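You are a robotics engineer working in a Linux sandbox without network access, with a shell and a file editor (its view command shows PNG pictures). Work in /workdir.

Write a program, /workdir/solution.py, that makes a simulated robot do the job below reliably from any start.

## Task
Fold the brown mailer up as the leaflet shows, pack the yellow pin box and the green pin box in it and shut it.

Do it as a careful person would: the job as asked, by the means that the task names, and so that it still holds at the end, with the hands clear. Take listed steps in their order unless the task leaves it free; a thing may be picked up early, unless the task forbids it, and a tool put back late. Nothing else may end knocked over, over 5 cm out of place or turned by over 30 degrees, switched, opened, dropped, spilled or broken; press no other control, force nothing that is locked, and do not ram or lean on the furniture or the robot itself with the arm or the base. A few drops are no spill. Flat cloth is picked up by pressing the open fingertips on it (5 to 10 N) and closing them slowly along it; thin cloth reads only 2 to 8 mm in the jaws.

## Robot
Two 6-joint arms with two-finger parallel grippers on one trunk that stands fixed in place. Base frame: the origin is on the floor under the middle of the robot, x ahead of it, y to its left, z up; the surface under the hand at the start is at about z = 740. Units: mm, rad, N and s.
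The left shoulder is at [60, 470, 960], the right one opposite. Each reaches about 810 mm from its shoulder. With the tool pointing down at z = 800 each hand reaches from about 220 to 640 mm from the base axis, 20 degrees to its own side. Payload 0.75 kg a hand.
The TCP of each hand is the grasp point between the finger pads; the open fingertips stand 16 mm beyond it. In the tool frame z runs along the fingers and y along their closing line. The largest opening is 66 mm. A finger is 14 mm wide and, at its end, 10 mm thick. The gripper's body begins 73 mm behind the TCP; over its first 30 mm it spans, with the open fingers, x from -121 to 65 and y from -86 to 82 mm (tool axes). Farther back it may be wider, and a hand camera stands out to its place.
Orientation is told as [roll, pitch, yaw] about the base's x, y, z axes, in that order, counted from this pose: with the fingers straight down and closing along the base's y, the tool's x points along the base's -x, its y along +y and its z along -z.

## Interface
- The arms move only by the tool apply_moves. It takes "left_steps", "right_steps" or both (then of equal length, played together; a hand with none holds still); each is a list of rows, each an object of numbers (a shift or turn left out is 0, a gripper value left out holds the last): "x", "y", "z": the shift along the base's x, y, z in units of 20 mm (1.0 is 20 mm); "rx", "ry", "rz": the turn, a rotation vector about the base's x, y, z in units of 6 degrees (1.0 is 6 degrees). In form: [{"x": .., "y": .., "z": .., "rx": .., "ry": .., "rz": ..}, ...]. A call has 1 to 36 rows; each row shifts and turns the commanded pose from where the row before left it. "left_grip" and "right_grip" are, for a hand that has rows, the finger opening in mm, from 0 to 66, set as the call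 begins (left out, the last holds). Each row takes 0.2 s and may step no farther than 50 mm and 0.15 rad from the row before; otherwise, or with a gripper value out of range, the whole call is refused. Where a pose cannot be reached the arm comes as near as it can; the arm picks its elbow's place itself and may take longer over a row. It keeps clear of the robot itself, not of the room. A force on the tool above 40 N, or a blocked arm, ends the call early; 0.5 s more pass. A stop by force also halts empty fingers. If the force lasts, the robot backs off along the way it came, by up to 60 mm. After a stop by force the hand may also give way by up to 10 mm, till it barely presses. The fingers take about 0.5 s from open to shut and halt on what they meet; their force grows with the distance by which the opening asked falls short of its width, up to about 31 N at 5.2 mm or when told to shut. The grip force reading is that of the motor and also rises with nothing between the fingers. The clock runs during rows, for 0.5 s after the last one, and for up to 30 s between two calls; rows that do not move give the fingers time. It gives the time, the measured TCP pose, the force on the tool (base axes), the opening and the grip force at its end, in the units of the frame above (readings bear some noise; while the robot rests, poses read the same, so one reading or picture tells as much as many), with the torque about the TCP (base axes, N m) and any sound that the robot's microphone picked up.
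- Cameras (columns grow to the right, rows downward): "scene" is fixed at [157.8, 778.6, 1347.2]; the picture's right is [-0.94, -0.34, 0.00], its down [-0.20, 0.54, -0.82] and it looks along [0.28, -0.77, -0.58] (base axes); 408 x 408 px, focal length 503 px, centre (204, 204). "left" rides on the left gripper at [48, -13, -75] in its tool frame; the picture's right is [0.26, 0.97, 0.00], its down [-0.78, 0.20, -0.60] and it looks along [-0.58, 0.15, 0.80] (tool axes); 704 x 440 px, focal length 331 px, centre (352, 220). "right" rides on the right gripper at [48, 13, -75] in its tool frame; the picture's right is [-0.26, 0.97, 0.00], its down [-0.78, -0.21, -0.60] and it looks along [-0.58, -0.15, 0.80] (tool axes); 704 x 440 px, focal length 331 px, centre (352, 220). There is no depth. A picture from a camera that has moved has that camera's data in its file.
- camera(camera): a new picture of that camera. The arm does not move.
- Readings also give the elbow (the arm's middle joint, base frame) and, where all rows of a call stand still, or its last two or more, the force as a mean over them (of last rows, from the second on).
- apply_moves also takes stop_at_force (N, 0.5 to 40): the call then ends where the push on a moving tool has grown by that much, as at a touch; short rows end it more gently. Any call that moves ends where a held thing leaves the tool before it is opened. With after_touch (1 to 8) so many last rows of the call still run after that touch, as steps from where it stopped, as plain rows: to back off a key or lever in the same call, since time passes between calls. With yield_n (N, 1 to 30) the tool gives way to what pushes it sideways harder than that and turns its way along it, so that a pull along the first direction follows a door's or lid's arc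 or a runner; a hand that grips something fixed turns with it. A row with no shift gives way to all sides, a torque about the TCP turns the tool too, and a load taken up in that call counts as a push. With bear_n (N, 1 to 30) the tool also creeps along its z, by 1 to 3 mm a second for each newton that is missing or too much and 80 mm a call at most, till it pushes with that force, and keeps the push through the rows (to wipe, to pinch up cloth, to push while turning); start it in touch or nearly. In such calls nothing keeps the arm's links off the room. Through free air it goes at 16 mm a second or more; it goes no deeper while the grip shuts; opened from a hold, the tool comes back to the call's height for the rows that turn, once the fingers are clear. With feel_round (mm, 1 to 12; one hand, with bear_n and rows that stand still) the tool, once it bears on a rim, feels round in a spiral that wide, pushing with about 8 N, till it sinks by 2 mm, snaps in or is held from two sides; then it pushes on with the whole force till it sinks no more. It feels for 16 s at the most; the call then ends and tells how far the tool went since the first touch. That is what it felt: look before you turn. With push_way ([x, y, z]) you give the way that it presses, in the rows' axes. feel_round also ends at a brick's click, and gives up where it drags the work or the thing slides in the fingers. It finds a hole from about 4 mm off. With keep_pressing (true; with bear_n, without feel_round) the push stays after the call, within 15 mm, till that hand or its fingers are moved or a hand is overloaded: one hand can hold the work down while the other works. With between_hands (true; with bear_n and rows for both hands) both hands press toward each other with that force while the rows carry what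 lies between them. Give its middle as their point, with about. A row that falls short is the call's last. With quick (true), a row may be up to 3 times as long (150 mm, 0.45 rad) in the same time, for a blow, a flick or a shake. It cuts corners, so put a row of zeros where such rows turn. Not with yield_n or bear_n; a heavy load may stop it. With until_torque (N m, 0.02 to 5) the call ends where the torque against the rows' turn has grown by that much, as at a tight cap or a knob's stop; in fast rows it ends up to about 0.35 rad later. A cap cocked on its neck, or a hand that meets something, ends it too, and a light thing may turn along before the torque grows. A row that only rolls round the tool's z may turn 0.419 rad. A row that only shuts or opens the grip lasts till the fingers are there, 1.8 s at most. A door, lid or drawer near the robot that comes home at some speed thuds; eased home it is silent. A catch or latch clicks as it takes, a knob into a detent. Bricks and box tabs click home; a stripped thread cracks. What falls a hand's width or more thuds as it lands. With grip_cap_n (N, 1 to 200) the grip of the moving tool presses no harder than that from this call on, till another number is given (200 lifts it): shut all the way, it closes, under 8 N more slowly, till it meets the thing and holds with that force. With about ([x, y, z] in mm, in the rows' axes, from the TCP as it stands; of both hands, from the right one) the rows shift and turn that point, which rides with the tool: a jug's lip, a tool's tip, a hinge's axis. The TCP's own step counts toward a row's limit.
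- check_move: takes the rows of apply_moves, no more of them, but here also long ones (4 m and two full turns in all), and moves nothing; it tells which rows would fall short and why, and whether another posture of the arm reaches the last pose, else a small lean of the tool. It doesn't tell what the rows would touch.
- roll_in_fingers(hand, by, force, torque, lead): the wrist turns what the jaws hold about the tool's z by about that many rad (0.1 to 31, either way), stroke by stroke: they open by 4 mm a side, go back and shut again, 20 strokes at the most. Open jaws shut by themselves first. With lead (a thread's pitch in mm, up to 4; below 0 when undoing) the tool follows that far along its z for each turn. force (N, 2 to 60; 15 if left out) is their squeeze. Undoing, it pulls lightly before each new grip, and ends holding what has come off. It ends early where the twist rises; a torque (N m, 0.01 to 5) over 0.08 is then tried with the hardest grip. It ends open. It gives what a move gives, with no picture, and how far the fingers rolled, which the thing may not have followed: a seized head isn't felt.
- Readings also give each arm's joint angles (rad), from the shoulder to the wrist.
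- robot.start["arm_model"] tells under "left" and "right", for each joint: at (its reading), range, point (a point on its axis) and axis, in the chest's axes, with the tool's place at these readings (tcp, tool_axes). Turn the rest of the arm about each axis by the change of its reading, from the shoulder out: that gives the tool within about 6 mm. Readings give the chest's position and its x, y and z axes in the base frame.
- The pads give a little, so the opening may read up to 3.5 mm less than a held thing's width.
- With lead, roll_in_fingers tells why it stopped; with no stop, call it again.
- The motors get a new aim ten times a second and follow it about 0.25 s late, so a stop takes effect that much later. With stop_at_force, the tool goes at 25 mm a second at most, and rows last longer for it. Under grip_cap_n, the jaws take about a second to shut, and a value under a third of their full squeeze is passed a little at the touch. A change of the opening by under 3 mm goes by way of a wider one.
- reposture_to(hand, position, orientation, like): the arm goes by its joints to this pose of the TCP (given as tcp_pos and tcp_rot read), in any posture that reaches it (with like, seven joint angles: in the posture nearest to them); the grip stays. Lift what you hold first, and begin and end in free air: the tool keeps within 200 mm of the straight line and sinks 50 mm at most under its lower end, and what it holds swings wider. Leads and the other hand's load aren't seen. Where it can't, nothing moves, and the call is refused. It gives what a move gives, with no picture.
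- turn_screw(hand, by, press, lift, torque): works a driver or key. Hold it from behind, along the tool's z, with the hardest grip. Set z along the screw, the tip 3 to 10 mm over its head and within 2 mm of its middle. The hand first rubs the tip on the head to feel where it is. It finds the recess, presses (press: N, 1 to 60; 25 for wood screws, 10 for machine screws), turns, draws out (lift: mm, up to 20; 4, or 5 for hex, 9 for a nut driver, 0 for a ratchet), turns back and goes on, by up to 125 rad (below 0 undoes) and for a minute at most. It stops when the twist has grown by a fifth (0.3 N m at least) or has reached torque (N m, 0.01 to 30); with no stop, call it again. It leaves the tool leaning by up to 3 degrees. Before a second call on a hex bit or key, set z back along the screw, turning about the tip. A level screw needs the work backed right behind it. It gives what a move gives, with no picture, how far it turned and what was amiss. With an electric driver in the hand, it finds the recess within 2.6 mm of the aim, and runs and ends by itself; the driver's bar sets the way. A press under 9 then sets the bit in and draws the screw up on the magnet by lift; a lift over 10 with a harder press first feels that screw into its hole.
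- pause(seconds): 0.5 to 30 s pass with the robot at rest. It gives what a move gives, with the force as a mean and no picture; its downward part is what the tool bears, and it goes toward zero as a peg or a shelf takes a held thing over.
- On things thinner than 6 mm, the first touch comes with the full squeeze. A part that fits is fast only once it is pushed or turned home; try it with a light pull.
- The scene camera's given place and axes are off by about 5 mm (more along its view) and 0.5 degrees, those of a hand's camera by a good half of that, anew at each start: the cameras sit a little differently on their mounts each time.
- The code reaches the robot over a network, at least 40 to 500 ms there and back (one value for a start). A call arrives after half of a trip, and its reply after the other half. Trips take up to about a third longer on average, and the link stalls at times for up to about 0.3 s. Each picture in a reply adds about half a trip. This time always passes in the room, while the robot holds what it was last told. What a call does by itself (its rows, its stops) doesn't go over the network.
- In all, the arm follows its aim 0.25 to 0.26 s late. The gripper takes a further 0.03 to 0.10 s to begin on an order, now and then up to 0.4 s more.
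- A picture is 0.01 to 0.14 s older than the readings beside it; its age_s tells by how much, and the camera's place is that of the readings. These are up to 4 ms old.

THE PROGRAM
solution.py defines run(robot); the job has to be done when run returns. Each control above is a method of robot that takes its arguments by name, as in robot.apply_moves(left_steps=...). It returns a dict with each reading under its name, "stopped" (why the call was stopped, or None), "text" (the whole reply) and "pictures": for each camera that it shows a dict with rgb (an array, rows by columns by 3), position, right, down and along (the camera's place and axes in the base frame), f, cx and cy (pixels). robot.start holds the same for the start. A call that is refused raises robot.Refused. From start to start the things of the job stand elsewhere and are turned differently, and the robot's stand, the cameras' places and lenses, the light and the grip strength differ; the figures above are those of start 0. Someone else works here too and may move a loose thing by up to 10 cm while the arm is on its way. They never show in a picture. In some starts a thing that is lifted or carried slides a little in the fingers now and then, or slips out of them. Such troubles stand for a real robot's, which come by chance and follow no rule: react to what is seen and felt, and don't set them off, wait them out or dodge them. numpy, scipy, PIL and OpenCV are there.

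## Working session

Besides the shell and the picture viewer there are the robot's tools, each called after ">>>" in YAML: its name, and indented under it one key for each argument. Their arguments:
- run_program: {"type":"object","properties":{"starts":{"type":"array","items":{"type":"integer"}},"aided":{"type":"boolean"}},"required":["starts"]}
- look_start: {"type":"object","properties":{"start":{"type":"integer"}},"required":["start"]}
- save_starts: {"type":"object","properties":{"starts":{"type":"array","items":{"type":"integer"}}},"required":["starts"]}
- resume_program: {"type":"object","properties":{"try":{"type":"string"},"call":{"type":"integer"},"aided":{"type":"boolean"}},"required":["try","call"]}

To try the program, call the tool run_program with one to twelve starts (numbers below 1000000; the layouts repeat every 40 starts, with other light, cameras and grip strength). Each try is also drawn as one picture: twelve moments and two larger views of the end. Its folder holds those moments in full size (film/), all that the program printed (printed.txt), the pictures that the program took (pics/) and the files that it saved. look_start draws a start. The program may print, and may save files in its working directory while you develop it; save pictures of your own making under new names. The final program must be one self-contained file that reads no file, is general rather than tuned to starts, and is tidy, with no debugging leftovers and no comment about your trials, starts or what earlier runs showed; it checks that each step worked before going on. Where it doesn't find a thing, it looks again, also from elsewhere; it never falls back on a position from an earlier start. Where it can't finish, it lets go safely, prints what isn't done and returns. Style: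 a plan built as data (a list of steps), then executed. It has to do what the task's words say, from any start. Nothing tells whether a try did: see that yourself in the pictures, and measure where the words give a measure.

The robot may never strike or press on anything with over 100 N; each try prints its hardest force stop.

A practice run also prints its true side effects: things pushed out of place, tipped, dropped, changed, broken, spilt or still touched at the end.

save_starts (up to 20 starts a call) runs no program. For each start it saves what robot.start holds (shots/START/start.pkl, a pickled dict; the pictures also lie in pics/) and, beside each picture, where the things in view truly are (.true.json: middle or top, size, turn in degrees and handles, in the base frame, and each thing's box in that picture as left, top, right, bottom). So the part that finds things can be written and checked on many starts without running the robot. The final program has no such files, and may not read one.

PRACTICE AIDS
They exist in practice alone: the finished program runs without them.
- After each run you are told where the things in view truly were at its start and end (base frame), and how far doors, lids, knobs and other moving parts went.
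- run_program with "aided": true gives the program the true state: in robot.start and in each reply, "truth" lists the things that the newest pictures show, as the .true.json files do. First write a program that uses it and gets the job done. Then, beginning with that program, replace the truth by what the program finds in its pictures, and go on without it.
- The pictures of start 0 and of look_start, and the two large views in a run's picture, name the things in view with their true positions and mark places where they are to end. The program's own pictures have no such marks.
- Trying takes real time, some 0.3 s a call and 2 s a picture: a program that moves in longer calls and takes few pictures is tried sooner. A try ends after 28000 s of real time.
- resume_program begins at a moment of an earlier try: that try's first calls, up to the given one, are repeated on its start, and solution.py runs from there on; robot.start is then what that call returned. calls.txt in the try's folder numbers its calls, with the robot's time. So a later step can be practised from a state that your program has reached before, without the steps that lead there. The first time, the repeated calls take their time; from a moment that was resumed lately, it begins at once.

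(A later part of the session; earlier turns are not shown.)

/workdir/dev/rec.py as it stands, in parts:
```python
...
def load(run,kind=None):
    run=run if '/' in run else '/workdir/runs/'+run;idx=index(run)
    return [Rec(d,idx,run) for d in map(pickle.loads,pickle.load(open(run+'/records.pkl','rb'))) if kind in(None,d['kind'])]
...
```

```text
truly, parts that move: brown mailer left inner wall turns from 90 (shut) to 0 (open) degrees: -0 at the start, -0 to 114 on the way, 99.9 at the end; brown mailer left front ear turns from 90 (shut) to 0 (open) degrees: -0 at the start, -56.1 to 172 on the way, 89.4 at the end; brown mailer left wall top turns from 90 (shut) to 0 (open) degrees: -0 at the start, -0 to 99.3 on the way, 79.2 at the end; brown mailer left outer wall turns from 90 (shut) to 0 (open) degrees: -0 at the start, -0.1 to 90.5 on the way, 89.6 at the end; brown mailer right inner wall turns from 90 (shut) to 0 (open) degrees: -0 at the start, -0 to 114.1 on the way, 99.1 at the end; brown mailer right wall top turns from 90 (shut) to 0 (open) degrees: -0 at the start, -0 to 99.1 on the way, 80 at the end; brown mailer right outer wall turns from 90 (shut) to 0 (open) degrees: -0 at the start, -0.1 to 90.6 on the way, 89.6 at the end; brown mailer left back ear turns from 90 (shut) to 0 (open) degrees: 0 at the start, -38 to 172 on the way, 89.5 at the end
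The mailer is folded, packed and shut.

start 106: the program ran to its end; ended at 811 s after 379 calls; force stops 0; side effects: none; picture: runs/072_start106/film.png
truly, at the start (base frame, mm): brown mailer middle [287.0, -38.0, 741.0], turned -69.0 degrees; yellow pin box middle [335.0, 241.0, 748.0], turned -152.0 degrees; brown mailer inside top [291.0, -37.0, 743.0], turned -69.0 degrees; brown mailer left back ear middle [320.0, 94.0, 741.0], turned to 0.0 degrees (shut 90.0, open 0.0); brown mailer left lid wing middle [398.0, 112.0, 741.0], turned to 0.0 degrees (shut 90.0, open 0.0); brown mailer back wall middle [361.0, -10.0, 741.0], turned to -0.0 degrees (shut 90.0, open 0.0); brown mailer lid middle [434.0, 17.0, 741.0], turned to -0.0 degrees (shut 90.0, open 0.0); brown mailer left outer wall middle [245.0, 75.0, 741.0], turned to -0.0 degrees (shut 90.0, open 0.0); brown mailer left wall top middle [234.0, 104.0, 741.0], turned to -0.0 degrees (shut 90.0, open 0.0); brown mailer left inner wall middle [223.0, 132.0, 741.0], turned to -0.0 degrees (shut 90.0, open 0.0); brown mailer tuck flap middle [503.0, 43.0, 741.0], turned to -0.0 degrees (shut 90.0, open 0.0); brown mailer left front ear middle [175.0, 40.0, 741.0], turned to -0.0 degrees (shut 90.0, open 0.0); brown mailer right back ear middle [399.0, -116.0, 741.0], turned to 0.0 degrees (shut 90.0, open 0.0); brown mailer right lid wing middle [470.0, -78.0, 741.0], turned to 0.0 degrees (shut 90.0, open 0.0); brown mailer front wall middle [214.0, -66.0, 741.0], turned to 0.0 degrees (shut 90.0, open 0.0); brown mailer right outer wall middle [330.0, -151.0, 741.0], turned to -0.0 degrees (shut 90.0, open 0.0)
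truly, at the end (base frame, mm): brown mailer middle [354.0, -19.0, 741.0], turned -87.0 degrees; brown mailer left wall top middle [349.0, 71.0, 797.0], turned to 79.6 degrees (shut 90.0, open 0.0); brown mailer right wall top middle [358.0, -109.0, 797.0], turned to 79.5 degrees (shut 90.0, open 0.0); brown mailer left outer wall middle [349.0, 75.0, 769.0], turned to 89.6 degrees (shut 90.0, open 0.0); brown mailer right outer wall middle [359.0, -112.0, 769.0], turned to 89.6 degrees (shut 90.0, open 0.0); brown mailer left inner wall middle [349.0, 68.0, 771.0], turned to 99.5 degrees (shut 90.0, open 0.0); brown mailer right inner wall middle [358.0, -105.0, 771.0], turned to 99.6 degrees (shut 90.0, open 0.0); brown mailer lid middle [354.0, -19.0, 795.0], turned to 90.1 degrees (shut 90.0, open 0.0); brown mailer front wall middle [302.0, -21.0, 769.0], turned to 89.0 degrees (shut 90.0, open 0.0); brown mailer back wall middle [405.0, -16.0, 769.0], turned to 91.4 degrees (shut 90.0, open 0.0); leaflet middle [703.0, -74.0, 873.0], turned -91.0 degrees
truly, parts that move: brown mailer left back ear turns from 90 (shut) to 0 (open) degrees: 0 at the start, -39.6 to 172 on the way, 89.5 at the end; brown mailer left lid wing turns from 90 (shut) to 0 (open) degrees: 0 at the start, -24.5 to 172 on the way, 100.6 at the end; brown mailer back wall turns from 90 (shut) to 0 (open) degrees: -0 at the start, -0 to 149.5 on the way, 91.4 at the end; brown mailer lid turns from 90 (shut) to 0 (open) degrees: -0 at the start, -21.5 to 90.1 on the way, 90.1 at the end; brown mailer left outer wall turns from 90 (shut) to 0 (open) degrees: -0 at the start, -0.1 to 90.5 on the way, 89.6 at the end; brown mailer left wall top turns from 90 (shut) to 0 (open) degrees: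 -0 at the start, -0 to 99.1 on the way, 79.6 at the end; brown mailer left inner wall turns from 90 (shut) to 0 (open) degrees: -0 at the start, -0 to 114.2 on the way, 99.5 at the end; brown mailer tuck flap turns from 90 (shut) to 0 (open) degrees: -0 at the start, -0 to 116.8 on the way, 89.5 at the end
The mailer is folded, packed and shut.

start 110: the program ran to its end; ended at 810 s after 403 calls; force stops 0; side effects: none; picture: runs/072_start110/film.png
truly, at the start (base frame, mm): brown mailer middle [360.0, -201.0, 741.0], turned -89.0 degrees; yellow pin box middle [359.0, 126.0, 748.0], turned -45.0 degrees; brown mailer inside top [364.0, -201.0, 743.0], turned -89.0 degrees; green pin box middle [558.0, -383.0, 748.0], turned 25.0 degrees; brown mailer left front ear middle [281.0, -90.0, 741.0], turned to -0.0 degrees (shut 90.0, open 0.0); brown mailer left inner wall middle [357.0, -20.0, 741.0], turned to -0.0 degrees (shut 90.0, open 0.0); brown mailer left wall top middle [358.0, -50.0, 741.0], turned to -0.0 degrees (shut 90.0, open 0.0); brown mailer left outer wall middle [358.0, -80.0, 741.0], turned to -0.0 degrees (shut 90.0, open 0.0); brown mailer left back ear middle [436.0, -88.0, 741.0], turned to 0.0 degrees (shut 90.0, open 0.0); brown mailer front wall middle [282.0, -203.0, 741.0], turned to 0.0 degrees (shut 90.0, open 0.0); brown mailer right wall top middle [363.0, -353.0, 741.0], turned to -0.0 degrees (shut 90.0, open 0.0); brown mailer right back ear middle [440.0, -312.0, 741.0], turned to 0.0 degrees (shut 90.0, open 0.0); brown mailer right outer wall middle [362.0, -322.0, 741.0], turned to -0.0 degrees (shut 90.0, open 0.0); brown mailer right inner wall middle [363.0, -383.0, 741.0], turned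 to -0.0 degrees (shut 90.0, open 0.0); brown mailer right lid wing middle [519.0, -301.0, 741.0], turned to 0.0 degrees (shut 90.0, open 0.0); brown mailer right front ear middle [285.0, -315.0, 741.0], turned to -0.0 degrees (shut 90.0, open 0.0)
truly, at the end (base frame, mm): brown mailer middle [339.0, -19.0, 741.0], turned -85.0 degrees; brown mailer left wall top middle [332.0, 71.0, 797.0], turned to 80.5 degrees (shut 90.0, open 0.0); brown mailer right wall top middle [347.0, -108.0, 797.0], turned to 80.4 degrees (shut 90.0, open 0.0); brown mailer left outer wall middle [332.0, 75.0, 769.0], turned to 89.6 degrees (shut 90.0, open 0.0); brown mailer left inner wall middle [332.0, 68.0, 771.0], turned to 98.6 degrees (shut 90.0, open 0.0); brown mailer right outer wall middle [347.0, -112.0, 769.0], turned to 89.6 degrees (shut 90.0, open 0.0); brown mailer right inner wall middle [346.0, -105.0, 771.0], turned to 98.8 degrees (shut 90.0, open 0.0); brown mailer lid middle [340.0, -19.0, 795.0], turned to 90.9 degrees (shut 90.0, open 0.0); brown mailer tuck flap middle [290.0, -23.0, 768.0], turned to 88.7 degrees (shut 90.0, open 0.0); brown mailer front wall middle [287.0, -23.0, 769.0], turned to 89.0 degrees (shut 90.0, open 0.0); brown mailer back wall middle [390.0, -14.0, 769.0], turned to 91.4 degrees (shut 90.0, open 0.0); leaflet middle [744.0, -100.0, 873.0], turned -88.0 degrees
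truly, parts that move: brown mailer left front ear turns from 90 (shut) to 0 (open) degrees: -0 at the start, -44.8 to 172 on the way, 89.4 at the end; brown mailer left inner wall turns from 90 (shut) to 0 (open) degrees: -0 at the start, -0 to 113.3 on the way, 98.6 at the end; brown mailer left wall top turns from 90 (shut) to 0 (open) degrees: -0 at the start, -0.4 to 99.1 on the way, 80.5 at the end; brown mailer left outer wall turns from 90 (shut) to 0 (open) degrees: -0 at the start, -0.1 to 90.5 on the way, 89.6 at the end; brown mailer left back ear turns from 90 (shut) to 0 (open) degrees: 0 at the start, -42.8 to 172 on the way, 89.5 at the end; brown mailer front wall turns from 90 (shut) to 0 (open) degrees: 0 at the start, 0 to 145.6 on the way, 89 at the end; brown mailer right wall top turns from 90 (shut) to 0 (open) degrees: -0 at the start, -0 to 99 on the way, 80.4 at the end; brown mailer right back ear turns from 90 (shut) to 0 (open) degrees: 0 at the start, -37.4 to 172 on the way, 89.5 at the end
The mailer is folded, packed and shut.

start 113: the program ran to its end; ended at 794 s after 394 calls; force stops 0; side effects: none; picture: runs/072_start113/film.png
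truly, at the start (base frame, mm): brown mailer middle [366.0, -154.0, 741.0], turned -80.0 degrees; yellow pin box middle [547.0, 185.0, 748.0], turned 77.0 degrees; brown mailer inside top [370.0, -153.0, 743.0], turned -80.0 degrees; green pin box middle [492.0, -433.0, 748.0], turned -90.0 degrees; brown mailer left wall top middle [340.0, -4.0, 741.0], turned to -0.0 degrees (shut 90.0, open 0.0); brown mailer left inner wall middle [335.0, 25.0, 741.0], turned to -0.0 degrees (shut 90.0, open 0.0); brown mailer left outer wall middle [345.0, -35.0, 741.0], turned to -0.0 degrees (shut 90.0, open 0.0); brown mailer left back ear middle [423.0, -30.0, 741.0], turned to 0.0 degrees (shut 90.0, open 0.0); brown mailer left front ear middle [270.0, -57.0, 741.0], turned to -0.0 degrees (shut 90.0, open 0.0); brown mailer right inner wall middle [397.0, -333.0, 741.0], turned to -0.0 degrees (shut 90.0, open 0.0); brown mailer right wall top middle [392.0, -304.0, 741.0], turned to -0.0 degrees (shut 90.0, open 0.0); brown mailer right back ear middle [462.0, -251.0, 741.0], turned to 0.0 degrees (shut 90.0, open 0.0); brown mailer right outer wall middle [387.0, -273.0, 741.0], turned to -0.0 degrees (shut 90.0, open 0.0); brown mailer left lid wing middle [503.0, -26.0, 741.0], turned to 0.0 degrees (shut 90.0, open 0.0); brown mailer right lid wing middle [538.0, -227.0, 741.0], turned to 0.0 degrees (shut 90.0, open 0.0); brown mailer back wall middle [444.0, -140.0, 741.0], turned to -0.0 degrees (shut 90.0, open 0.0)
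truly, at the end (base frame, mm): brown mailer middle [353.0, -23.0, 741.0], turned -86.0 degrees; brown mailer right wall top middle [359.0, -113.0, 797.0], turned to 79.8 degrees (shut 90.0, open 0.0); brown mailer left wall top middle [347.0, 67.0, 797.0], turned to 79.7 degrees (shut 90.0, open 0.0); brown mailer right outer wall middle [359.0, -116.0, 769.0], turned to 89.6 degrees (shut 90.0, open 0.0); brown mailer left outer wall middle [347.0, 71.0, 769.0], turned to 89.6 degrees (shut 90.0, open 0.0); brown mailer right inner wall middle [358.0, -109.0, 771.0], turned to 99.3 degrees (shut 90.0, open 0.0); brown mailer left inner wall middle [347.0, 64.0, 771.0], turned to 99.4 degrees (shut 90.0, open 0.0); brown mailer lid middle [353.0, -23.0, 794.0], turned to 91.3 degrees (shut 90.0, open 0.0); brown mailer front wall middle [301.0, -26.0, 769.0], turned to 89.0 degrees (shut 90.0, open 0.0); brown mailer tuck flap middle [304.0, -26.0, 768.0], turned to 88.3 degrees (shut 90.0, open 0.0); brown mailer back wall middle [404.0, -19.0, 769.0], turned to 91.4 degrees (shut 90.0, open 0.0); leaflet middle [753.0, -133.0, 873.0], turned -94.0 degrees
truly, parts that move: brown mailer left wall top turns from 90 (shut) to 0 (open) degrees: -0 at the start, -0.2 to 98.9 on the way, 79.7 at the end; brown mailer left inner wall turns from 90 (shut) to 0 (open) degrees: -0 at the start, -0 to 113.1 on the way, 99.4 at the end; brown mailer left outer wall turns from 90 (shut) to 0 (open) degrees: -0 at the start, -0.1 to 90.5 on the way, 89.6 at the end; brown mailer left back ear turns from 90 (shut) to 0 (open) degrees: 0 at the start, -42.3 to 172 on the way, 89.5 at the end; brown mailer left front ear turns from 90 (shut) to 0 (open) degrees: -0 at the start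, -44.9 to 172 on the way, 89.4 at the end; brown mailer right inner wall turns from 90 (shut) to 0 (open) degrees: -0 at the start, -0 to 112.4 on the way, 99.3 at the end; brown mailer right wall top turns from 90 (shut) to 0 (open) degrees: -0 at the start, -0 to 99 on the way, 79.8 at the end; brown mailer right back ear turns from 90 (shut) to 0 (open) degrees: 0 at the start, -37.6 to 172 on the way, 89.5 at the end
The mailer is folded, packed and shut.

start 117: the program ran to its end; ended at 716 s after 395 calls; force stops 0; side effects: none; picture: runs/072_start117/film.png
truly, at the start (base frame, mm): brown mailer middle [370.0, -165.0, 741.0], turned -69.0 degrees; yellow pin box middle [495.0, 203.0, 748.0], turned -148.0 degrees; brown mailer inside top [374.0, -164.0, 743.0], turned -69.0 degrees; green pin box middle [365.0, -455.0, 748.0], turned 8.0 degrees; brown mailer left wall top middle [314.0, -24.0, 741.0], turned to -0.0 degrees (shut 90.0, open 0.0); brown mailer left inner wall middle [304.0, 4.0, 741.0], turned to -0.0 degrees (shut 90.0, open 0.0); brown mailer left outer wall middle [326.0, -53.0, 741.0], turned to -0.0 degrees (shut 90.0, open 0.0); brown mailer left front ear middle [257.0, -89.0, 741.0], turned to -0.0 degrees (shut 90.0, open 0.0); brown mailer left back ear middle [401.0, -33.0, 741.0], turned to 0.0 degrees (shut 90.0, open 0.0); brown mailer front wall middle [297.0, -194.0, 741.0], turned to 0.0 degrees (shut 90.0, open 0.0); brown mailer left lid wing middle [479.0, -13.0, 741.0], turned to 0.0 degrees (shut 90.0, open 0.0); brown mailer back wall middle [444.0, -137.0, 741.0], turned to -0.0 degrees (shut 90.0, open 0.0); brown mailer lid middle [516.0, -108.0, 741.0], turned to -0.0 degrees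 (shut 90.0, open 0.0); brown mailer right inner wall middle [436.0, -335.0, 741.0], turned to -0.0 degrees (shut 90.0, open 0.0); brown mailer right front ear middle [339.0, -298.0, 741.0], turned to -0.0 degrees (shut 90.0, open 0.0); brown mailer right wall top middle [425.0, -307.0, 741.0], turned to -0.0 degrees (shut 90.0, open 0.0)
truly, at the end (base frame, mm): brown mailer middle [353.0, -16.0, 741.0], turned -89.0 degrees; brown mailer right wall top middle [356.0, -106.0, 797.0], turned to 79.7 degrees (shut 90.0, open 0.0); brown mailer left wall top middle [351.0, 74.0, 797.0], turned to 79.2 degrees (shut 90.0, open 0.0); brown mailer right outer wall middle [356.0, -110.0, 769.0], turned to 89.6 degrees (shut 90.0, open 0.0); brown mailer right inner wall middle [356.0, -103.0, 771.0], turned to 99.4 degrees (shut 90.0, open 0.0); brown mailer left outer wall middle [351.0, 77.0, 769.0], turned to 89.6 degrees (shut 90.0, open 0.0); brown mailer left inner wall middle [351.0, 70.0, 771.0], turned to 99.9 degrees (shut 90.0, open 0.0); brown mailer lid middle [354.0, -16.0, 795.0], turned to 90.1 degrees (shut 90.0, open 0.0); brown mailer front wall middle [301.0, -18.0, 769.0], turned to 89.0 degrees (shut 90.0, open 0.0); brown mailer back wall middle [404.0, -15.0, 769.0], turned to 91.4 degrees (shut 90.0, open 0.0); leaflet middle [748.0, -181.0, 873.0], turned -89.0 degrees
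truly, parts that move: brown mailer left wall top turns from 90 (shut) to 0 (open) degrees: -0 at the start, -0.7 to 99.3 on the way, 79.2 at the end; brown mailer left inner wall turns from 90 (shut) to 0 (open) degrees: -0 at the start, -0 to 114.2 on the way, 99.9 at the end; brown mailer left outer wall turns from 90 (shut) to 0 (open) degrees: -0 at the start, -0.1 to 90.5 on the way, 89.6 at the end; brown mailer left front ear turns from 90 (shut) to 0 (open) degrees: -0 at the start, -29 to 172 on the way, 89.4 at the end; brown mailer left back ear turns from 90 (shut) to 0 (open) degrees: 0 at the start, -36.7 to 172 on the way, 89.5 at the end; brown mailer front wall turns from 90 (shut) to 0 (open) degrees: 0 at the start, 0 to 147 on the way, 89 at the end; brown mailer left lid wing turns from 90 (shut) to 0 (open) degrees: 0 at the start, -29.4 to 172 on the way, 99.3 at the end; brown mailer back wall turns from 90 (shut) to 0 (open) degrees: -0 at the start, -0.1 to 148.8 on the way, 91.4 at the end
The mailer is folded, packed and shut.
```

View /workdir/runs/072_start94/film.png

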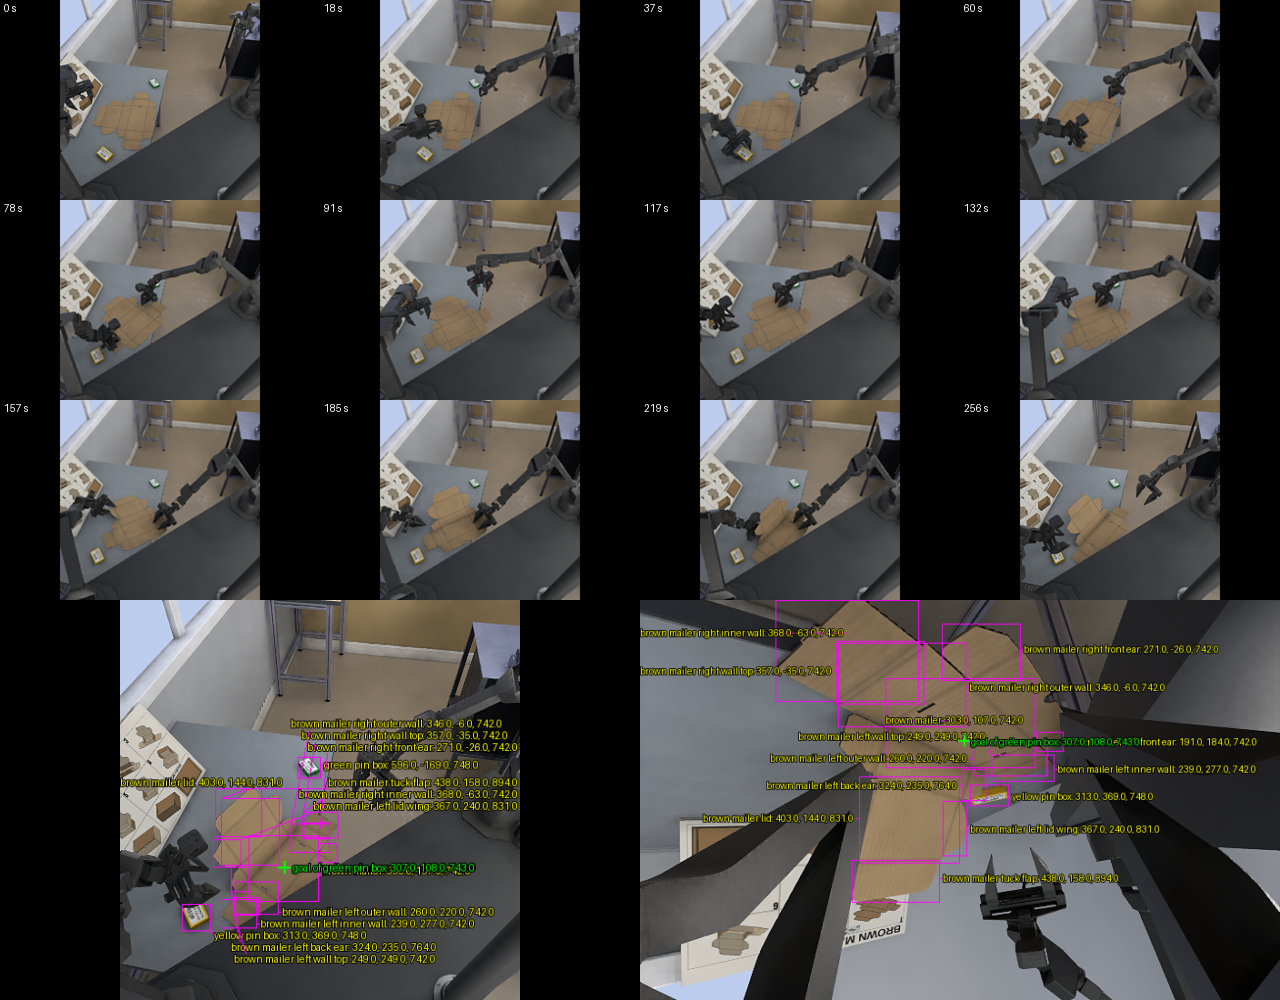

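```bash
cd /workdir; ls runs/072_start94 runs/072_start94/pics | head -80; cut -c1-200 runs/072_start94/calls.txt | sed -n 40,130p
```

```text
runs/072_start94:
calls.txt
film
film.png
pics
printed.txt
solution.py

runs/072_start94/pics:
000_left.json
000_left.png
000_right.json
000_right.png
000_scene.json
000_scene.png
002_left.json
002_left.png
003_right.json
003_right.png
006_left.json
006_left.png
007_right.json
007_right.png
010_left.json
010_left.png
011_right.json
011_right.png
013_left.json
013_left.png
014_right.json
014_right.png
018_left.json
018_left.png
029_left.json
029_left.png
037_left.json
037_left.png
038_right.json
038_right.png
046_left.json
046_left.png
047_right.json
047_right.png
055_left.json
055_left.png
056_right.json
056_right.png
059_left.json
059_left.png
060_right.json
060_right.png
062_left.json
062_left.png
063_right.json
063_right.png
066_left.json
066_left.png
067_right.json
067_right.png
069_left.json
069_left.png
070_right.json
070_right.png
073_left.json
073_left.png
074_right.json
074_right.png
079_left.json
079_left.png
090_left.json
090_left.png
094_left.json
094_left.png
095_right.json
095_right.png
100_left.json
100_left.png
115_left.json
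115_left.png
131_left.json
40 82.0 s apply_moves
41 83.4 s apply_moves
42 85.2 s apply_moves
43 85.5 s camera
44 85.9 s camera
45 91.2 s apply_moves
46 91.5 s camera
47 91.9 s camera
48 95.3 s apply_moves
49 95.6 s camera
50 96.1 s camera
51 98.8 s apply_moves
52 99.1 s camera
53 99.6 s camera
54 103.0 s apply_moves
55 103.3 s camera
56 103.8 s camera
57 110.4 s apply_moves
58 110.7 s camera
59 111.1 s camera
60 114.3 s apply_moves
61 115.9 s apply_moves
62 117.2 s apply_moves
63 117.4 s camera
64 122.0 s apply_moves
65 123.3 s apply_moves
66 124.7 s apply_moves
67 126.4 s apply_moves
68 128.3 s apply_moves
69 130.1 s apply_moves
70 132.0 s apply_moves
71 136.0 s apply_moves
72 136.2 s camera
73 139.2 s apply_moves
74 140.6 s apply_moves
75 140.9 s camera
76 141.3 s camera
77 144.6 s apply_moves
78 146.0 s apply_moves
79 147.2 s apply_moves
80 147.5 s camera
81 152.3 s apply_moves
82 153.5 s apply_moves
83 156.6 s apply_moves
84 158.0 s apply_moves
85 159.1 s apply_moves
86 165.6 s apply_moves
87 172.3 s pause
88 175.3 s apply_moves
89 176.4 s apply_moves
90 177.9 s apply_moves
91 180.6 s apply_moves
92 181.0 s camera
93 184.7 s apply_moves
94 187.1 s apply_moves
95 189.3 s apply_moves
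96 191.4 s apply_moves
97 193.3 s apply_moves
98 194.9 s apply_moves
99 196.4 s apply_moves
100 197.8 s apply_moves
101 218.5 s pause
102 223.3 s apply_moves
103 225.5 s apply_moves
104 227.8 s apply_moves
105 228.1 s camera
106 228.6 s camera
107 233.1 s apply_moves
108 234.8 s apply_moves
109 235.8 s apply_moves
110 237.1 s apply_moves
111 237.3 s camera
112 237.8 s camera
113 240.4 s apply_moves
114 240.8 s camera
115 241.2 s camera
116 244.4 s apply_moves
117 244.7 s camera
118 245.2 s camera
119 248.5 s apply_moves
120 248.8 s camera
121 249.3 s camera
122 252.4 s apply_moves
123 252.7 s camera
124 253.2 s camera
125 255.5 s apply_moves
```

```bash
cd /workdir && ls runs/072_start94/pics | grep png | tail -32 | tr '\n' ' '; ls runs/072_start94/film; cat dev/harness.py; cat dev/br.sh dev/lg.sh
```

```text
046_left.png 047_right.png 055_left.png 056_right.png 059_left.png 060_right.png 062_left.png 063_right.png 066_left.png 067_right.png 069_left.png 070_right.png 073_left.png 074_right.png 079_left.png 090_left.png 094_left.png 095_right.png 100_left.png 115_left.png 131_left.png 132_right.png 138_left.png 139_right.png 141_left.png 142_right.png 144_left.png 145_right.png 148_left.png 149_right.png 151_left.png 152_right.png 00_0s.png
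01_18s.png
02_37s.png
03_60s.png
04_78s.png
05_91s.png
06_117s.png
07_132s.png
08_157s.png
09_185s.png
10_219s.png
11_256s.png


# ================================================================== development harness
import pickle, base64, sys, time, traceback, zlib
np.set_printoptions(precision=1, suppress=True, linewidth=200)
LOG = open("log.txt", "w"); BRIEF = open("brief.txt", "w")
def log(*a): print(*a, file=LOG, flush=True)
def brief(*a): print(*a, file=BRIEF, flush=True); log("==", *a)
def fmt(v, d=0): return "(" + ",".join("%.*f" % (d, x + 0.) for x in v).replace("-0,", "0,") + ")"
JOB = None
_init = View.__init__
def _keep(self, picture, *a): _init(self, picture, *a); self.rgb = np.asarray(picture["rgb"])
View.__init__ = _keep

class Spy:
    def __init__(self, robot, n=0):
        self.r, self.n, self.start, self.Refused = robot, n, robot.start, robot.Refused
        self.truth = {t["name"]: t for t in robot.start.get("truth", [])}
        self.fresh = set(self.truth); self.last = robot.start
    def __getattr__(self, name):
        f = getattr(self.r, name)
        def call(**kw):
            self.n += 1
            r = f(**kw)
            self.last = {**self.last, **r}
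            if r.get("heard"): (log if r["heard"] == "click" or "click" in str(r["heard"]) else brief)("#%d HEARD" % self.n, r["heard"])
            if name == "pause": log("#%d pause" % self.n, {k: v for k, v in r.items() if "force" in k and "grasp" not in k or not k.startswith(("left_", "right_", "chest", "pictures", "truth", "text"))})
            if r.get("stopped"): (log if "left the tool" in r["stopped"] else brief)("#%d STOP" % self.n, r["stopped"][:70])
            new = {t["name"]: t for t in r.get("truth", [])}
            self.truth.update(new); self.fresh = set(new)
            return r
        return call

SHORT = {"front wall": "F", "back wall": "B", "lid": "L", "tuck flap": "T", "left front ear": "lfe", "right front ear": "rfe",
         "left back ear": "lbe", "right back ear": "rbe", "left outer wall": "lo", "left wall top": "lt", "left inner wall": "li",
         "right outer wall": "ro", "right wall top": "rt", "right inner wall": "ri", "left lid wing": "lw", "right lid wing": "rw"}
def true_angles(spy): return {k: spy.truth["brown mailer " + k]["now"] for k in SHORT if "brown mailer " + k in spy.truth}
def angle_text(a, spy=None):
    return " ".join("%s%s=%.0f" % ("?" if spy and "brown mailer " + k not in spy.fresh else "", SHORT[k], a[k]) for k in SHORT if abs(a.get(k, 0)) > 1.5)
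def truth_text(spy):
    m = spy.truth.get("brown mailer")
    return angle_text(true_angles(spy), spy) + (" M=%s/%d/%s" % (fmt(m["centre"]), m["yaw"] + 90, m["tilt"]) if m else "")
def true_box(spy):
    T = spy.truth; m = T["brown mailer"]; yaws = [m["yaw"] + 90]
    for n, off in (("front wall", -90), ("back wall", 90), ("left outer wall", 0), ("right outer wall", 180)):
        if "brown mailer " + n in spy.fresh:
            a = T["brown mailer " + n]["axis"]; yaws.append(np.degrees(np.arctan2(a[1], a[0])) + off)
    return frame(rot_z(np.mean((np.array(yaws) + 90) % 180 - 90)), [m["centre"][0], m["centre"][1], 740])
def true_pin(spy, name):
    t = spy.truth[name + " pin box"]
    return frame(rot_z(t["yaw"]), (t["centre"][0], t["centre"][1], t["foot_top_z"][0]))

def caller():
    f = [x for x in traceback.extract_stack() if x.filename.endswith("solution.py") and x.name not in ("move", "play", "_send", "_call", "call", "grip", "caller", "pinch", "carry", "logged_call", "bear")]
    return "%s:%d" % (f[-1].name, f[-1].lineno)
_call = Hands._call
def logged_call(self, **k):
    r = _call(self, **k)
    if JOB and JOB.box is not None:
        inv = inverse(JOB.box); s = ""
        for h, a in self.arms.items():
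            if h + "_steps" in k: s += " %s%s e%s F%s w%.0f" % (h[0].upper(), fmt((inv @ a.pose)[:3, 3]), fmt(inv[:3, :3] @ (a.pose[:3, 3] - a.goal_pose[:3, 3])), fmt(inv[:3, :3] @ self.robot.last[h + "_force"]), a.opening)
        log("#%d %s%s | %s" % (self.robot.n, caller(), s, truth_text(self.robot)))
    return r
Hands._call = logged_call

def arm_state(job): return {h: dict(a.__dict__) for h, a in job.arms.items()}
def view_state(v):
    d = {k: x for k, x in v.__dict__.items() if k in ("focal", "centre", "given", "q", "opening", "on_tool")}
    d.update(sum=zlib.crc32(np.ascontiguousarray(v.rgb).tobytes()), hand=v.arm and v.arm.hand, name=v.name, casts=dict(v.casts))
    return d
RECORDS = []
def record(kind, views, **more):
    spy = JOB.hands.robot
    RECORDS.append(pickle.dumps(dict(kind=kind, n=spy.n, views=[view_state(v) for v in views], arms=arm_state(JOB), truth=dict(spy.truth), fresh=set(spy.fresh), shift=JOB.shift, box=JOB.box, angles=dict(JOB.angles), **more)))
    pickle.dump(RECORDS, open("records.pkl", "wb"))

def checkpoint(k, job):
    spy = job.hands.robot
    state = {a: b for a, b in job.__dict__.items() if a not in ("hands", "arms")}; state["casts"] = job.hands.casts
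    pickle.dump((spy.n, k, state, arm_state(job), spy.truth), open("ck_%02d.pkl" % k, "wb"))

def restore(robot):
    n, k, state, arms, truth = pickle.loads(base64.b64decode(RESUME))
    job = Job.__new__(Job); job.hands = Hands.__new__(Hands); job.hands.arms = job.arms = {}
    job.__dict__.update(state)
    for h, d in arms.items():
        a = job.arms[h] = Arm.__new__(Arm); a.__dict__.update(d); a.read(robot.start); a.servo_cov[:6, :6] += np.diag(a.aim_doubt) * 20
    job.hands.clicks = 0; job.hands.casts = job.casts; job.hands.robot = Spy(robot, n); job.hands.reply = robot.start
    truth.update(job.hands.robot.truth); job.hands.robot.truth = truth
    return k, job

real = {n: globals().get(n) for n in ("fit_mailer", "spot_pin", "survey", "get_clear", "bring")}
def fit_mailer(views, box, angles, unsure):
    spy = JOB.hands.robot; record("mailer", views, unsure=dict(unsure), prior=(box, dict(angles)))
    if "truth" in MODE: return Fit(JOB.shift @ true_box(spy), {**angles, **true_angles(spy)}, 1)
    b, a, q = fit = real["fit_mailer"](views, box, angles, unsure)
    if spy.truth:
        e = gap(JOB.shift @ true_box(spy), b); ta = true_angles(spy)
        bad = " ".join("%s:%.0f/%.0f" % (SHORT[k], a[k], ta[k]) for k in ta if abs(a[k] - ta[k]) > (4 if k.endswith(("t wall", "k wall")) else 16) and "brown mailer " + k in spy.fresh)
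        (brief if abs(e[:2]).max() > 6 or abs(e[5]) > .05 or bad or q < .8 else log)("#%d fit err %s %.1f q%.2f %s" % (spy.n, fmt(e[:2], 1), np.degrees(e[5]), q, bad))
    else: (brief if q < .8 else log)("#%d fit %s %.1f q%.2f %s" % (spy.n, fmt(b[:3, 3]), heading(b), q, angle_text(a)))
    return fit
def spot_pin(views, name, floor):
    spy = JOB.hands.robot; record("pin", views, name=name, floor=floor)
    p = real["spot_pin"](views, name, floor)
    if p is None: brief("#%d no %s pin" % (spy.n, name))
    elif name + " pin box" in spy.truth:
        t = JOB.shift @ true_pin(spy, name); e = (p - t)[:2, 3]; h = (heading(p) - heading(t) + 90) % 180 - 90
        (brief if abs(e).max() > 15 or abs(h) > 8 else log)("#%d %s pin err %s %.0f" % (spy.n, name, fmt(e), h))
    else: log("#%d %s pin %s %.0f" % (spy.n, name, fmt(p[:3, 3]), heading(p)))
    return p
def survey(job):
    views = real["survey"](job); spy = job.hands.robot
    if spy.truth:
        B = true_box(spy); job.shift = frame(pos=(job.box - B)[:3, 3]); log("survey shift", fmt(gap(B, job.box)[:3], 1), "%.1f" % (heading(job.box) - heading(B)), *[fmt(np.degrees(a.offset), 1) for a in job.arms.values()])
    record("survey", views); e = spot_edge(views, job.box); e is None or brief("edge %.0f %.0f" % (heading(e), e[:3, 0] @ e[:3, 3]))
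    return views
PLAN[3] = PLAN[3]._replace(action=survey)
TRIES = [0]
def counted(f):
    def g(*a): TRIES[0] += 1; return f(*a)
    return g
PLAN = [s._replace(action=counted(s.action)) for s in PLAN]
def get_clear(job):
    e = sys.exc_info()[1]
    if e: brief("#%d TROUBLE" % job.hands.robot.n, str(e)[:90], [("%s:%d" % (x.name, x.lineno)) for x in traceback.extract_tb(e.__traceback__) if x.name not in ("move", "play", "_send", "carry_out", "trace", "g")], truth_text(job.hands.robot))
    real["get_clear"](job)

def run(robot):
    global JOB
    if RESUME: first, JOB = restore(robot)
    else: first, JOB = 0, Job(Spy(robot)); JOB.shift = np.eye(4)
    spy = JOB.hands.robot
    for k in range(first, min(len(PLAN), STOP)):
        checkpoint(k, JOB); n = spy.n; TRIES[0] = 0
        try: carry_out(JOB, PLAN[k])
        except Trouble as e:
            brief("FAILED", k, PLAN[k].title, e); print("FAILED", k, PLAN[k].title, e); break
        if spy.n > n: (brief if TRIES[0] > 1 or k in (18, 19) else log)("%d %s #%d t%.0f x%d" % (k, PLAN[k].title[-18:], spy.n, spy.last["time"], TRIES[0]), truth_text(spy) or angle_text(JOB.angles))
    else:
        if STOP < len(PLAN): checkpoint(STOP, JOB)
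        print("DONE")
for d in runs/$1_start*; do echo "--- $d"; cut -c1-${2:-200} $d/brief.txt | sed 's/lfe=\(89\|9[0-3]\) //;s/?\?rfe=\(89\|9[0-3]\) //;s/lbe=\(89\|9[0-3]\) //;s/rbe=\(89\|9[0-3]\) //'; done
# lg.sh run from to [width]
awk -F'[# ]' -v a=$2 -v b=$3 '$2>=a && $2<=b' runs/$1/log.txt | sed -E 's/\??(lfe|rfe|lbe|rbe)=(8[89]|9[0-3]) //g;s/\??[lr]o=(89|90) //g;s/\??[lr]t=(79|80) //g;s/\??[lr]i=(99|100) //g' | cut -c1-${4:-170}
```

```bash
cd /workdir && ls runs | tail -120 | tr '\n' ' '; grep -l "turned\|edge" runs/*/printed.txt 2>/dev/null | tail -5; for s in $(seq 0 39); do python - <<E
import json,glob
f=glob.glob('shots/$s/pics/*scene.true.json')
if f:
    d=json.load(open(f[0]))
    t=d if isinstance(d,list) else d.get('things',d)
    m=[x for x in t if x.get('name')=='brown mailer']
    l=[x for x in t if x.get('name')=='leaflet']
    print($s,[ (x.get('middle'),x.get('turn')) for x in m],[ (x.get('middle'),x.get('turn')) for x in l])
E
done
```

```text
011_start38 012_start38 013_start38 014_start38 015_start38 016_start38 017_start38 018_start38 019_start38 020_start38 021_start38 022_start38 023_start38 024_start38 025_start38 026_start38 027_start38 028_start38 029_start38 030_start38 031_start38 032_start38 033_start38 034_start38 035_start38 036_start38 037_start38 038_start38 039_start38 040_start38 041_start38 042_start38 043_start38 044_start38 045_start38 046_start38 047_start38 048_start38 049_start38 050_start38 051_start38 052_start38 053_start38 054_start38 055_start38 056_start38 057_start38 058_start38 059_start22 059_start38 059_start5 060_start22 060_start38 060_start5 061_start11 061_start22 061_start24 061_start5 062_start11 063_start43 063_start45 063_start51 063_start54 063_start62 063_start69 064_start40 064_start41 064_start44 064_start46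 064_start47 064_start48 065_start40 066_start10 066_start12 066_start13 066_start15 066_start16 066_start2 066_start48 066_start9 067_start14 067_start54 068_start17 068_start18 068_start19 068_start20 068_start21 068_start23 068_start25 068_start26 068_start27 068_start28 069_start27 069_start30 069_start31 069_start32 070_start33 070_start34 070_start35 071_start0 071_start27 071_start36 071_start37 071_start39 071_start70 071_start71 071_start72 071_start73 071_start74 071_start75 072_start102 072_start106 072_start110 072_start113 072_start117 072_start81 072_start85 072_start89 072_start94 072_start98 0 [(None, None)] []
1 [(None, None)] []
2 [(None, None)] []
3 [(None, None)] []
4 [(None, None)] []
5 [(None, None)] []
6 [(None, None)] []
7 [(None, None)] []
8 [(None, None)] []
9 [(None, None)] []
10 [(None, None)] []
11 [(None, None)] []
12 [(None, None)] []
13 [(None, None)] []
14 [(None, None)] []
15 [(None, None)] []
16 [(None, None)] []
17 [(None, None)] []
18 [(None, None)] []
19 [(None, None)] []
20 [(None, None)] []
21 [(None, None)] []
22 [(None, None)] []
23 [(None, None)] []
24 [(None, None)] []
25 [(None, None)] []
26 [(None, None)] []
27 [(None, None)] []
28 [(None, None)] []
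29 [(None, None)] []
30 [(None, None)] []
31 [(None, None)] []
32 [(None, None)] []
33 [(None, None)] []
34 [(None, None)] []
35 [(None, None)] []
36 [(None, None)] []
37 [(None, None)] []
38 [(None, None)] []
39 [(None, None)] []
```

```bash
cd /workdir && python - <<'E'
from PIL import Image
d='runs/072_start94/'
ims=[Image.open(d+'film/'+n) for n in ('09_185s.png','10_219s.png','11_256s.png')]
print([i.size for i in ims])
ps=[Image.open(d+'pics/'+n) for n in ('115_left.png','131_left.png','132_right.png','100_left.png')]
W=Image.new('RGB',(1408,408+880))
for k,i in enumerate(ims): W.paste(i.resize((408,408)),(k*408,0))
for k,i in enumerate(ps): W.paste(i,((k%2)*704,408+(k//2)*440))
W.save('/tmp/m.png')
E
grep -n "crease_back\|press_down" runs/067_start14/log.txt | cut -c1-200 | head -24; echo; grep -n "crease_back\|press_down" runs/067_start54/log.txt | cut -c1-200 | head -24;  echo; grep -n "crease_back\|press_down" runs/071_start0/log.txt | cut -c1-200 | head -24
```

```text
[(640, 400), (640, 400), (640, 400)]
48:#59 press_down:1108 R(156,-58,15) e(0,0,-0) F(-16,-16,6) w40 |  M=(352,102,742)/-6/0
49:#60 press_down:1109 R(157,-56,9) e(1,2,1) F(-9,-9,7) w40 |  M=(352,102,742)/-6/0
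50:#61 press_down:1110 R(157,-57,6) e(1,1,-1) F(16,17,9) w40 |  M=(351,101,742)/-6/0
64:#76 press_down:1108 R(-41,-87,16) e(-1,-3,0) F(-4,-11,6) w50 | ?lw=30 M=(351,100,742)/-7/0
65:#77 press_down:1109 R(-40,-86,9) e(0,-2,0) F(-4,-9,8) w50 | ?lw=30 M=(351,100,742)/-7/0
66:#78 press_down:1110 R(-41,-86,7) e(-1,-2,-2) F(5,9,16) w50 | ?lw=30 M=(351,100,742)/-7/0
80:#92 crease_back:1263 L(101,161,30) e(0,3,-0) F(-14,1,7) w0 | B=58 lw=-7 M=(347,102,742)/-4/1
81:#93 crease_back:1265 L(96,75,32) e(1,1,-1) F(-9,3,6) w0 | B=58 ro=2 lw=-4 M=(347,102,745)/-4/2
82:#94 crease_back:1271 L(61,76,40) e(-2,2,-5) F(18,-3,-12) w0 | B=84 ro=3 M=(344,103,746)/-2/3
83:#95 crease_back:1271 L(37,76,42) e(3,8,-8) F(20,2,-9) w0 | B=110 ro=2 M=(340,104,748)/0/4
84:#96 crease_back:1271 L(20,76,30) e(2,7,-8) F(15,2,-7) w0 | B=126 M=(334,106,742)/4/1
85:#97 crease_back:1271 L(17,74,23) e(8,5,4) F(6,7,16) w0 | B=135 rw=-3 M=(333,106,741)/4/0
86:#98 crease_back:1273 L(15,73,21) e(7,5,2) F(-1,8,18) w0 | B=138 lbe=-6 rbe=-6 rw=-8 M=(333,106,741)/4/0
87:#99 crease_back:1273 L(14,73,20) e(6,5,1) F(10,4,19) w0 | B=139 lbe=-9 rbe=-9 rw=-10 M=(333,106,741)/4/0
89:#101 crease_back:1275 L(89,162,42) e(-1,-1,0) F(-16,1,6) w0 | B=84 lbe=-3 rbe=-3 M=(330,106,744)/6/1
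104:#117 press_down:1108 R(16,-86,16) e(-1,0,0) F(-9,-9,6) w4 | B=84 ?lbe=-3 rbe=-3 M=(412,49,742)/0/0
105:#118 press_down:1109 R(17,-86,9) e(0,0,0) F(-8,-8,7) w4 | B=84 ?lbe=-3 rbe=-3 M=(412,49,742)/0/0
106:#119 press_down:1110 R(14,-86,6) e(-3,0,-2) F(3,7,13) w5 | B=84 ?lbe=-3 rbe=-3 M=(412,49,741)/0/0

48:#59 press_down:1108 R(155,-58,16) e(-1,0,1) F(-17,-17,6) w40 |  M=(352,104,742)/-5/0
49:#60 press_down:1109 R(157,-56,10) e(1,2,2) F(-14,-14,7) w40 |  M=(352,104,742)/-5/0
50:#61 press_down:1110 R(156,-57,7) e(0,1,-1) F(18,18,8) w40 |  M=(352,104,742)/-5/0
64:#76 press_down:1108 R(-40,-86,16) e(0,-2,0) F(-5,-10,5) w50 | ?lw=29 M=(352,102,742)/-6/0
65:#77 press_down:1109 R(-40,-85,9) e(0,-1,0) F(-5,-9,8) w50 | ?lw=29 M=(352,102,742)/-6/0
66:#78 press_down:1110 R(-42,-85,8) e(-2,-1,-1) F(1,-1,18) w50 | ?lw=29 M=(352,102,742)/-6/0
84:#92 crease_back:1263 L(98,159,32) e(-1,1,1) F(-15,2,7) w0 | F=-2 B=60 rfe=-5 ro=2 lw=-6 M=(348,108,745)/-4/2
85:#93 crease_back:1265 L(94,75,34) e(0,1,-0) F(-15,5,8) w0 | F=-3 B=60 rfe=-5 ro=2 lw=-4 M=(348,108,745)/-4/2
86:#94 crease_back:1271 L(61,76,40) e(-2,2,-4) F(19,-3,-10) w0 | F=-3 B=82 rfe=-5 ro=3 M=(347,108,746)/-3/3
87:#95 crease_back:1271 L(34,75,42) e(0,7,-8) F(18,0,-8) w0 | ?F=-3 B=108 ro=2 M=(341,109,746)/0/3
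88:#96 crease_back:1271 L(24,75,32) e(5,7,-6) F(19,1,-8) w0 | ?F=-3 B=131 rbe=-2 ro=2 M=(341,110,744)/0/2
89:#97 crease_back:1271 L(20,76,24) e(12,8,5) F(11,7,15) w0 | ?F=-3 B=138 lbe=-2 rbe=-3 rw=-8 M=(341,110,741)/0/0
90:#98 crease_back:1273 L(19,76,23) e(11,8,4) F(9,8,18) w0 | ?F=-3 B=140 L=-2 lbe=-7 rbe=-7 rw=-12 M=(341,110,741)/0/0
91:#99 crease_back:1273 L(18,76,22) e(10,8,3) F(16,6,21) w0 | ?F=-3 B=142 L=-3 lbe=-11 rbe=-11 rw=-14 M=(341,110,741)/0/0
93:#101 crease_back:1275 L(89,163,41) e(-1,0,-0) F(-15,1,6) w0 | B=139 lbe=-14 rbe=-14 rw=-2 M=(341,110,742)/0/1
107:#116 press_down:1108 R(17,-87,15) e(0,-1,-0) F(-9,-9,7) w4 | B=87 ?lbe=-14 rbe=-14 rw=-5 M=(406,51,741)/-1/0
108:#117 press_down:1109 R(18,-86,9) e(1,0,0) F(-8,-7,7) w4 | B=87 ?lbe=-14 rbe=-14 rw=-5 M=(406,51,741)/-1/0
109:#118 press_down:1110 R(16,-86,7) e(-1,0,-1) F(3,3,17) w4 | B=87 ?lbe=-14 rbe=-14 rw=-5 M=(406,51,741)/-1/0

35:#46 press_down:1114 L(156,59,17) e(0,1,2) F(-12,9,6) w39 |  M=(333,-12,742)/3/0
36:#47 press_down:1115 L(157,57,9) e(1,-1,1) F(-11,10,9) w40 |  M=(333,-12,742)/3/0
37:#48 press_down:1116 L(157,57,8) e(1,-1,1) F(11,-8,11) w40 |  M=(333,-12,742)/3/0
51:#63 press_down:1114 L(-41,87,13) e(-1,3,-3) F(-5,8,7) w50 | ?rw=30 M=(334,-12,742)/4/0
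52:#64 press_down:1115 L(-40,84,8) e(0,0,-0) F(-6,7,8) w50 | ?rw=30 M=(334,-12,742)/4/0
53:#65 press_down:1116 L(-43,84,8) e(-3,0,-1) F(1,-3,15) w50 | ?rw=30 M=(334,-12,741)/4/0
67:#79 crease_back:1277 R(97,-157,35) e(-1,1,2) F(-17,-6,7) w0 | B=63 rw=-4 M=(330,-11,741)/2/0
68:#80 crease_back:1279 R(94,-75,35) e(2,-1,-1) F(-17,-8,8) w0 | B=64 rw=2 M=(330,-11,741)/2/0
69:#81 crease_back:1285 R(60,-76,40) e(-3,-2,-4) F(19,8,-11) w0 | B=87 rw=4 M=(328,-12,743)/1/1
70:#82 crease_back:1285 R(34,-75,39) e(-1,-7,-11) F(19,4,-10) w0 | B=110 rw=4 M=(323,-14,741)/-2/0
71:#83 crease_back:1285 R(24,-74,34) e(5,-6,-4) F(17,5,-4) w0 | B=127 lw=-3 rw=4 M=(322,-14,741)/-2/0
72:#84 crease_back:1285 R(22,-72,27) e(14,-3,8) F(10,-3,17) w0 | B=135 lw=-16 rw=4 M=(322,-14,741)/-2/0
73:#85 crease_back:1287 R(19,-72,25) e(11,-3,6) F(16,2,16) w0 | B=139 lbe=-7 rbe=-7 lw=-21 rw=4 M=(322,-14,741)/-2/0
74:#86 crease_back:1287 R(17,-72,23) e(9,-3,4) F(12,2,21) w0 | B=142 lbe=-16 rbe=-16 lw=-27 rw=4 M=(321,-15,741)/-3/0
76:#88 crease_back:1289 R(90,-161,45) e(0,2,4) F(16,5,-11) w0 | B=89 ?L=-2 lbe=-20 rbe=-18 lw=-18 rw=4 M=(319,-15,741)/-4/0
87:#100 press_down:1114 L(15,88,15) e(-2,2,-1) F(-9,7,7) w3 | B=82 lbe=-20 ?rbe=-18 lw=-18 rw=4 M=(401,-21,742)/1/0
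88:#101 press_down:1115 L(18,85,9) e(1,-1,1) F(-9,6,9) w3 | B=82 lbe=-20 ?rbe=-18 lw=-18 rw=4 M=(401,-21,741)/1/0
89:#102 press_down:1116 L(16,85,8) e(-1,-1,-0) F(8,-8,17) w3 | B=82 lbe=-20 ?rbe=-18 lw=-18 rw=4 M=(401,-21,741)/1/0
```

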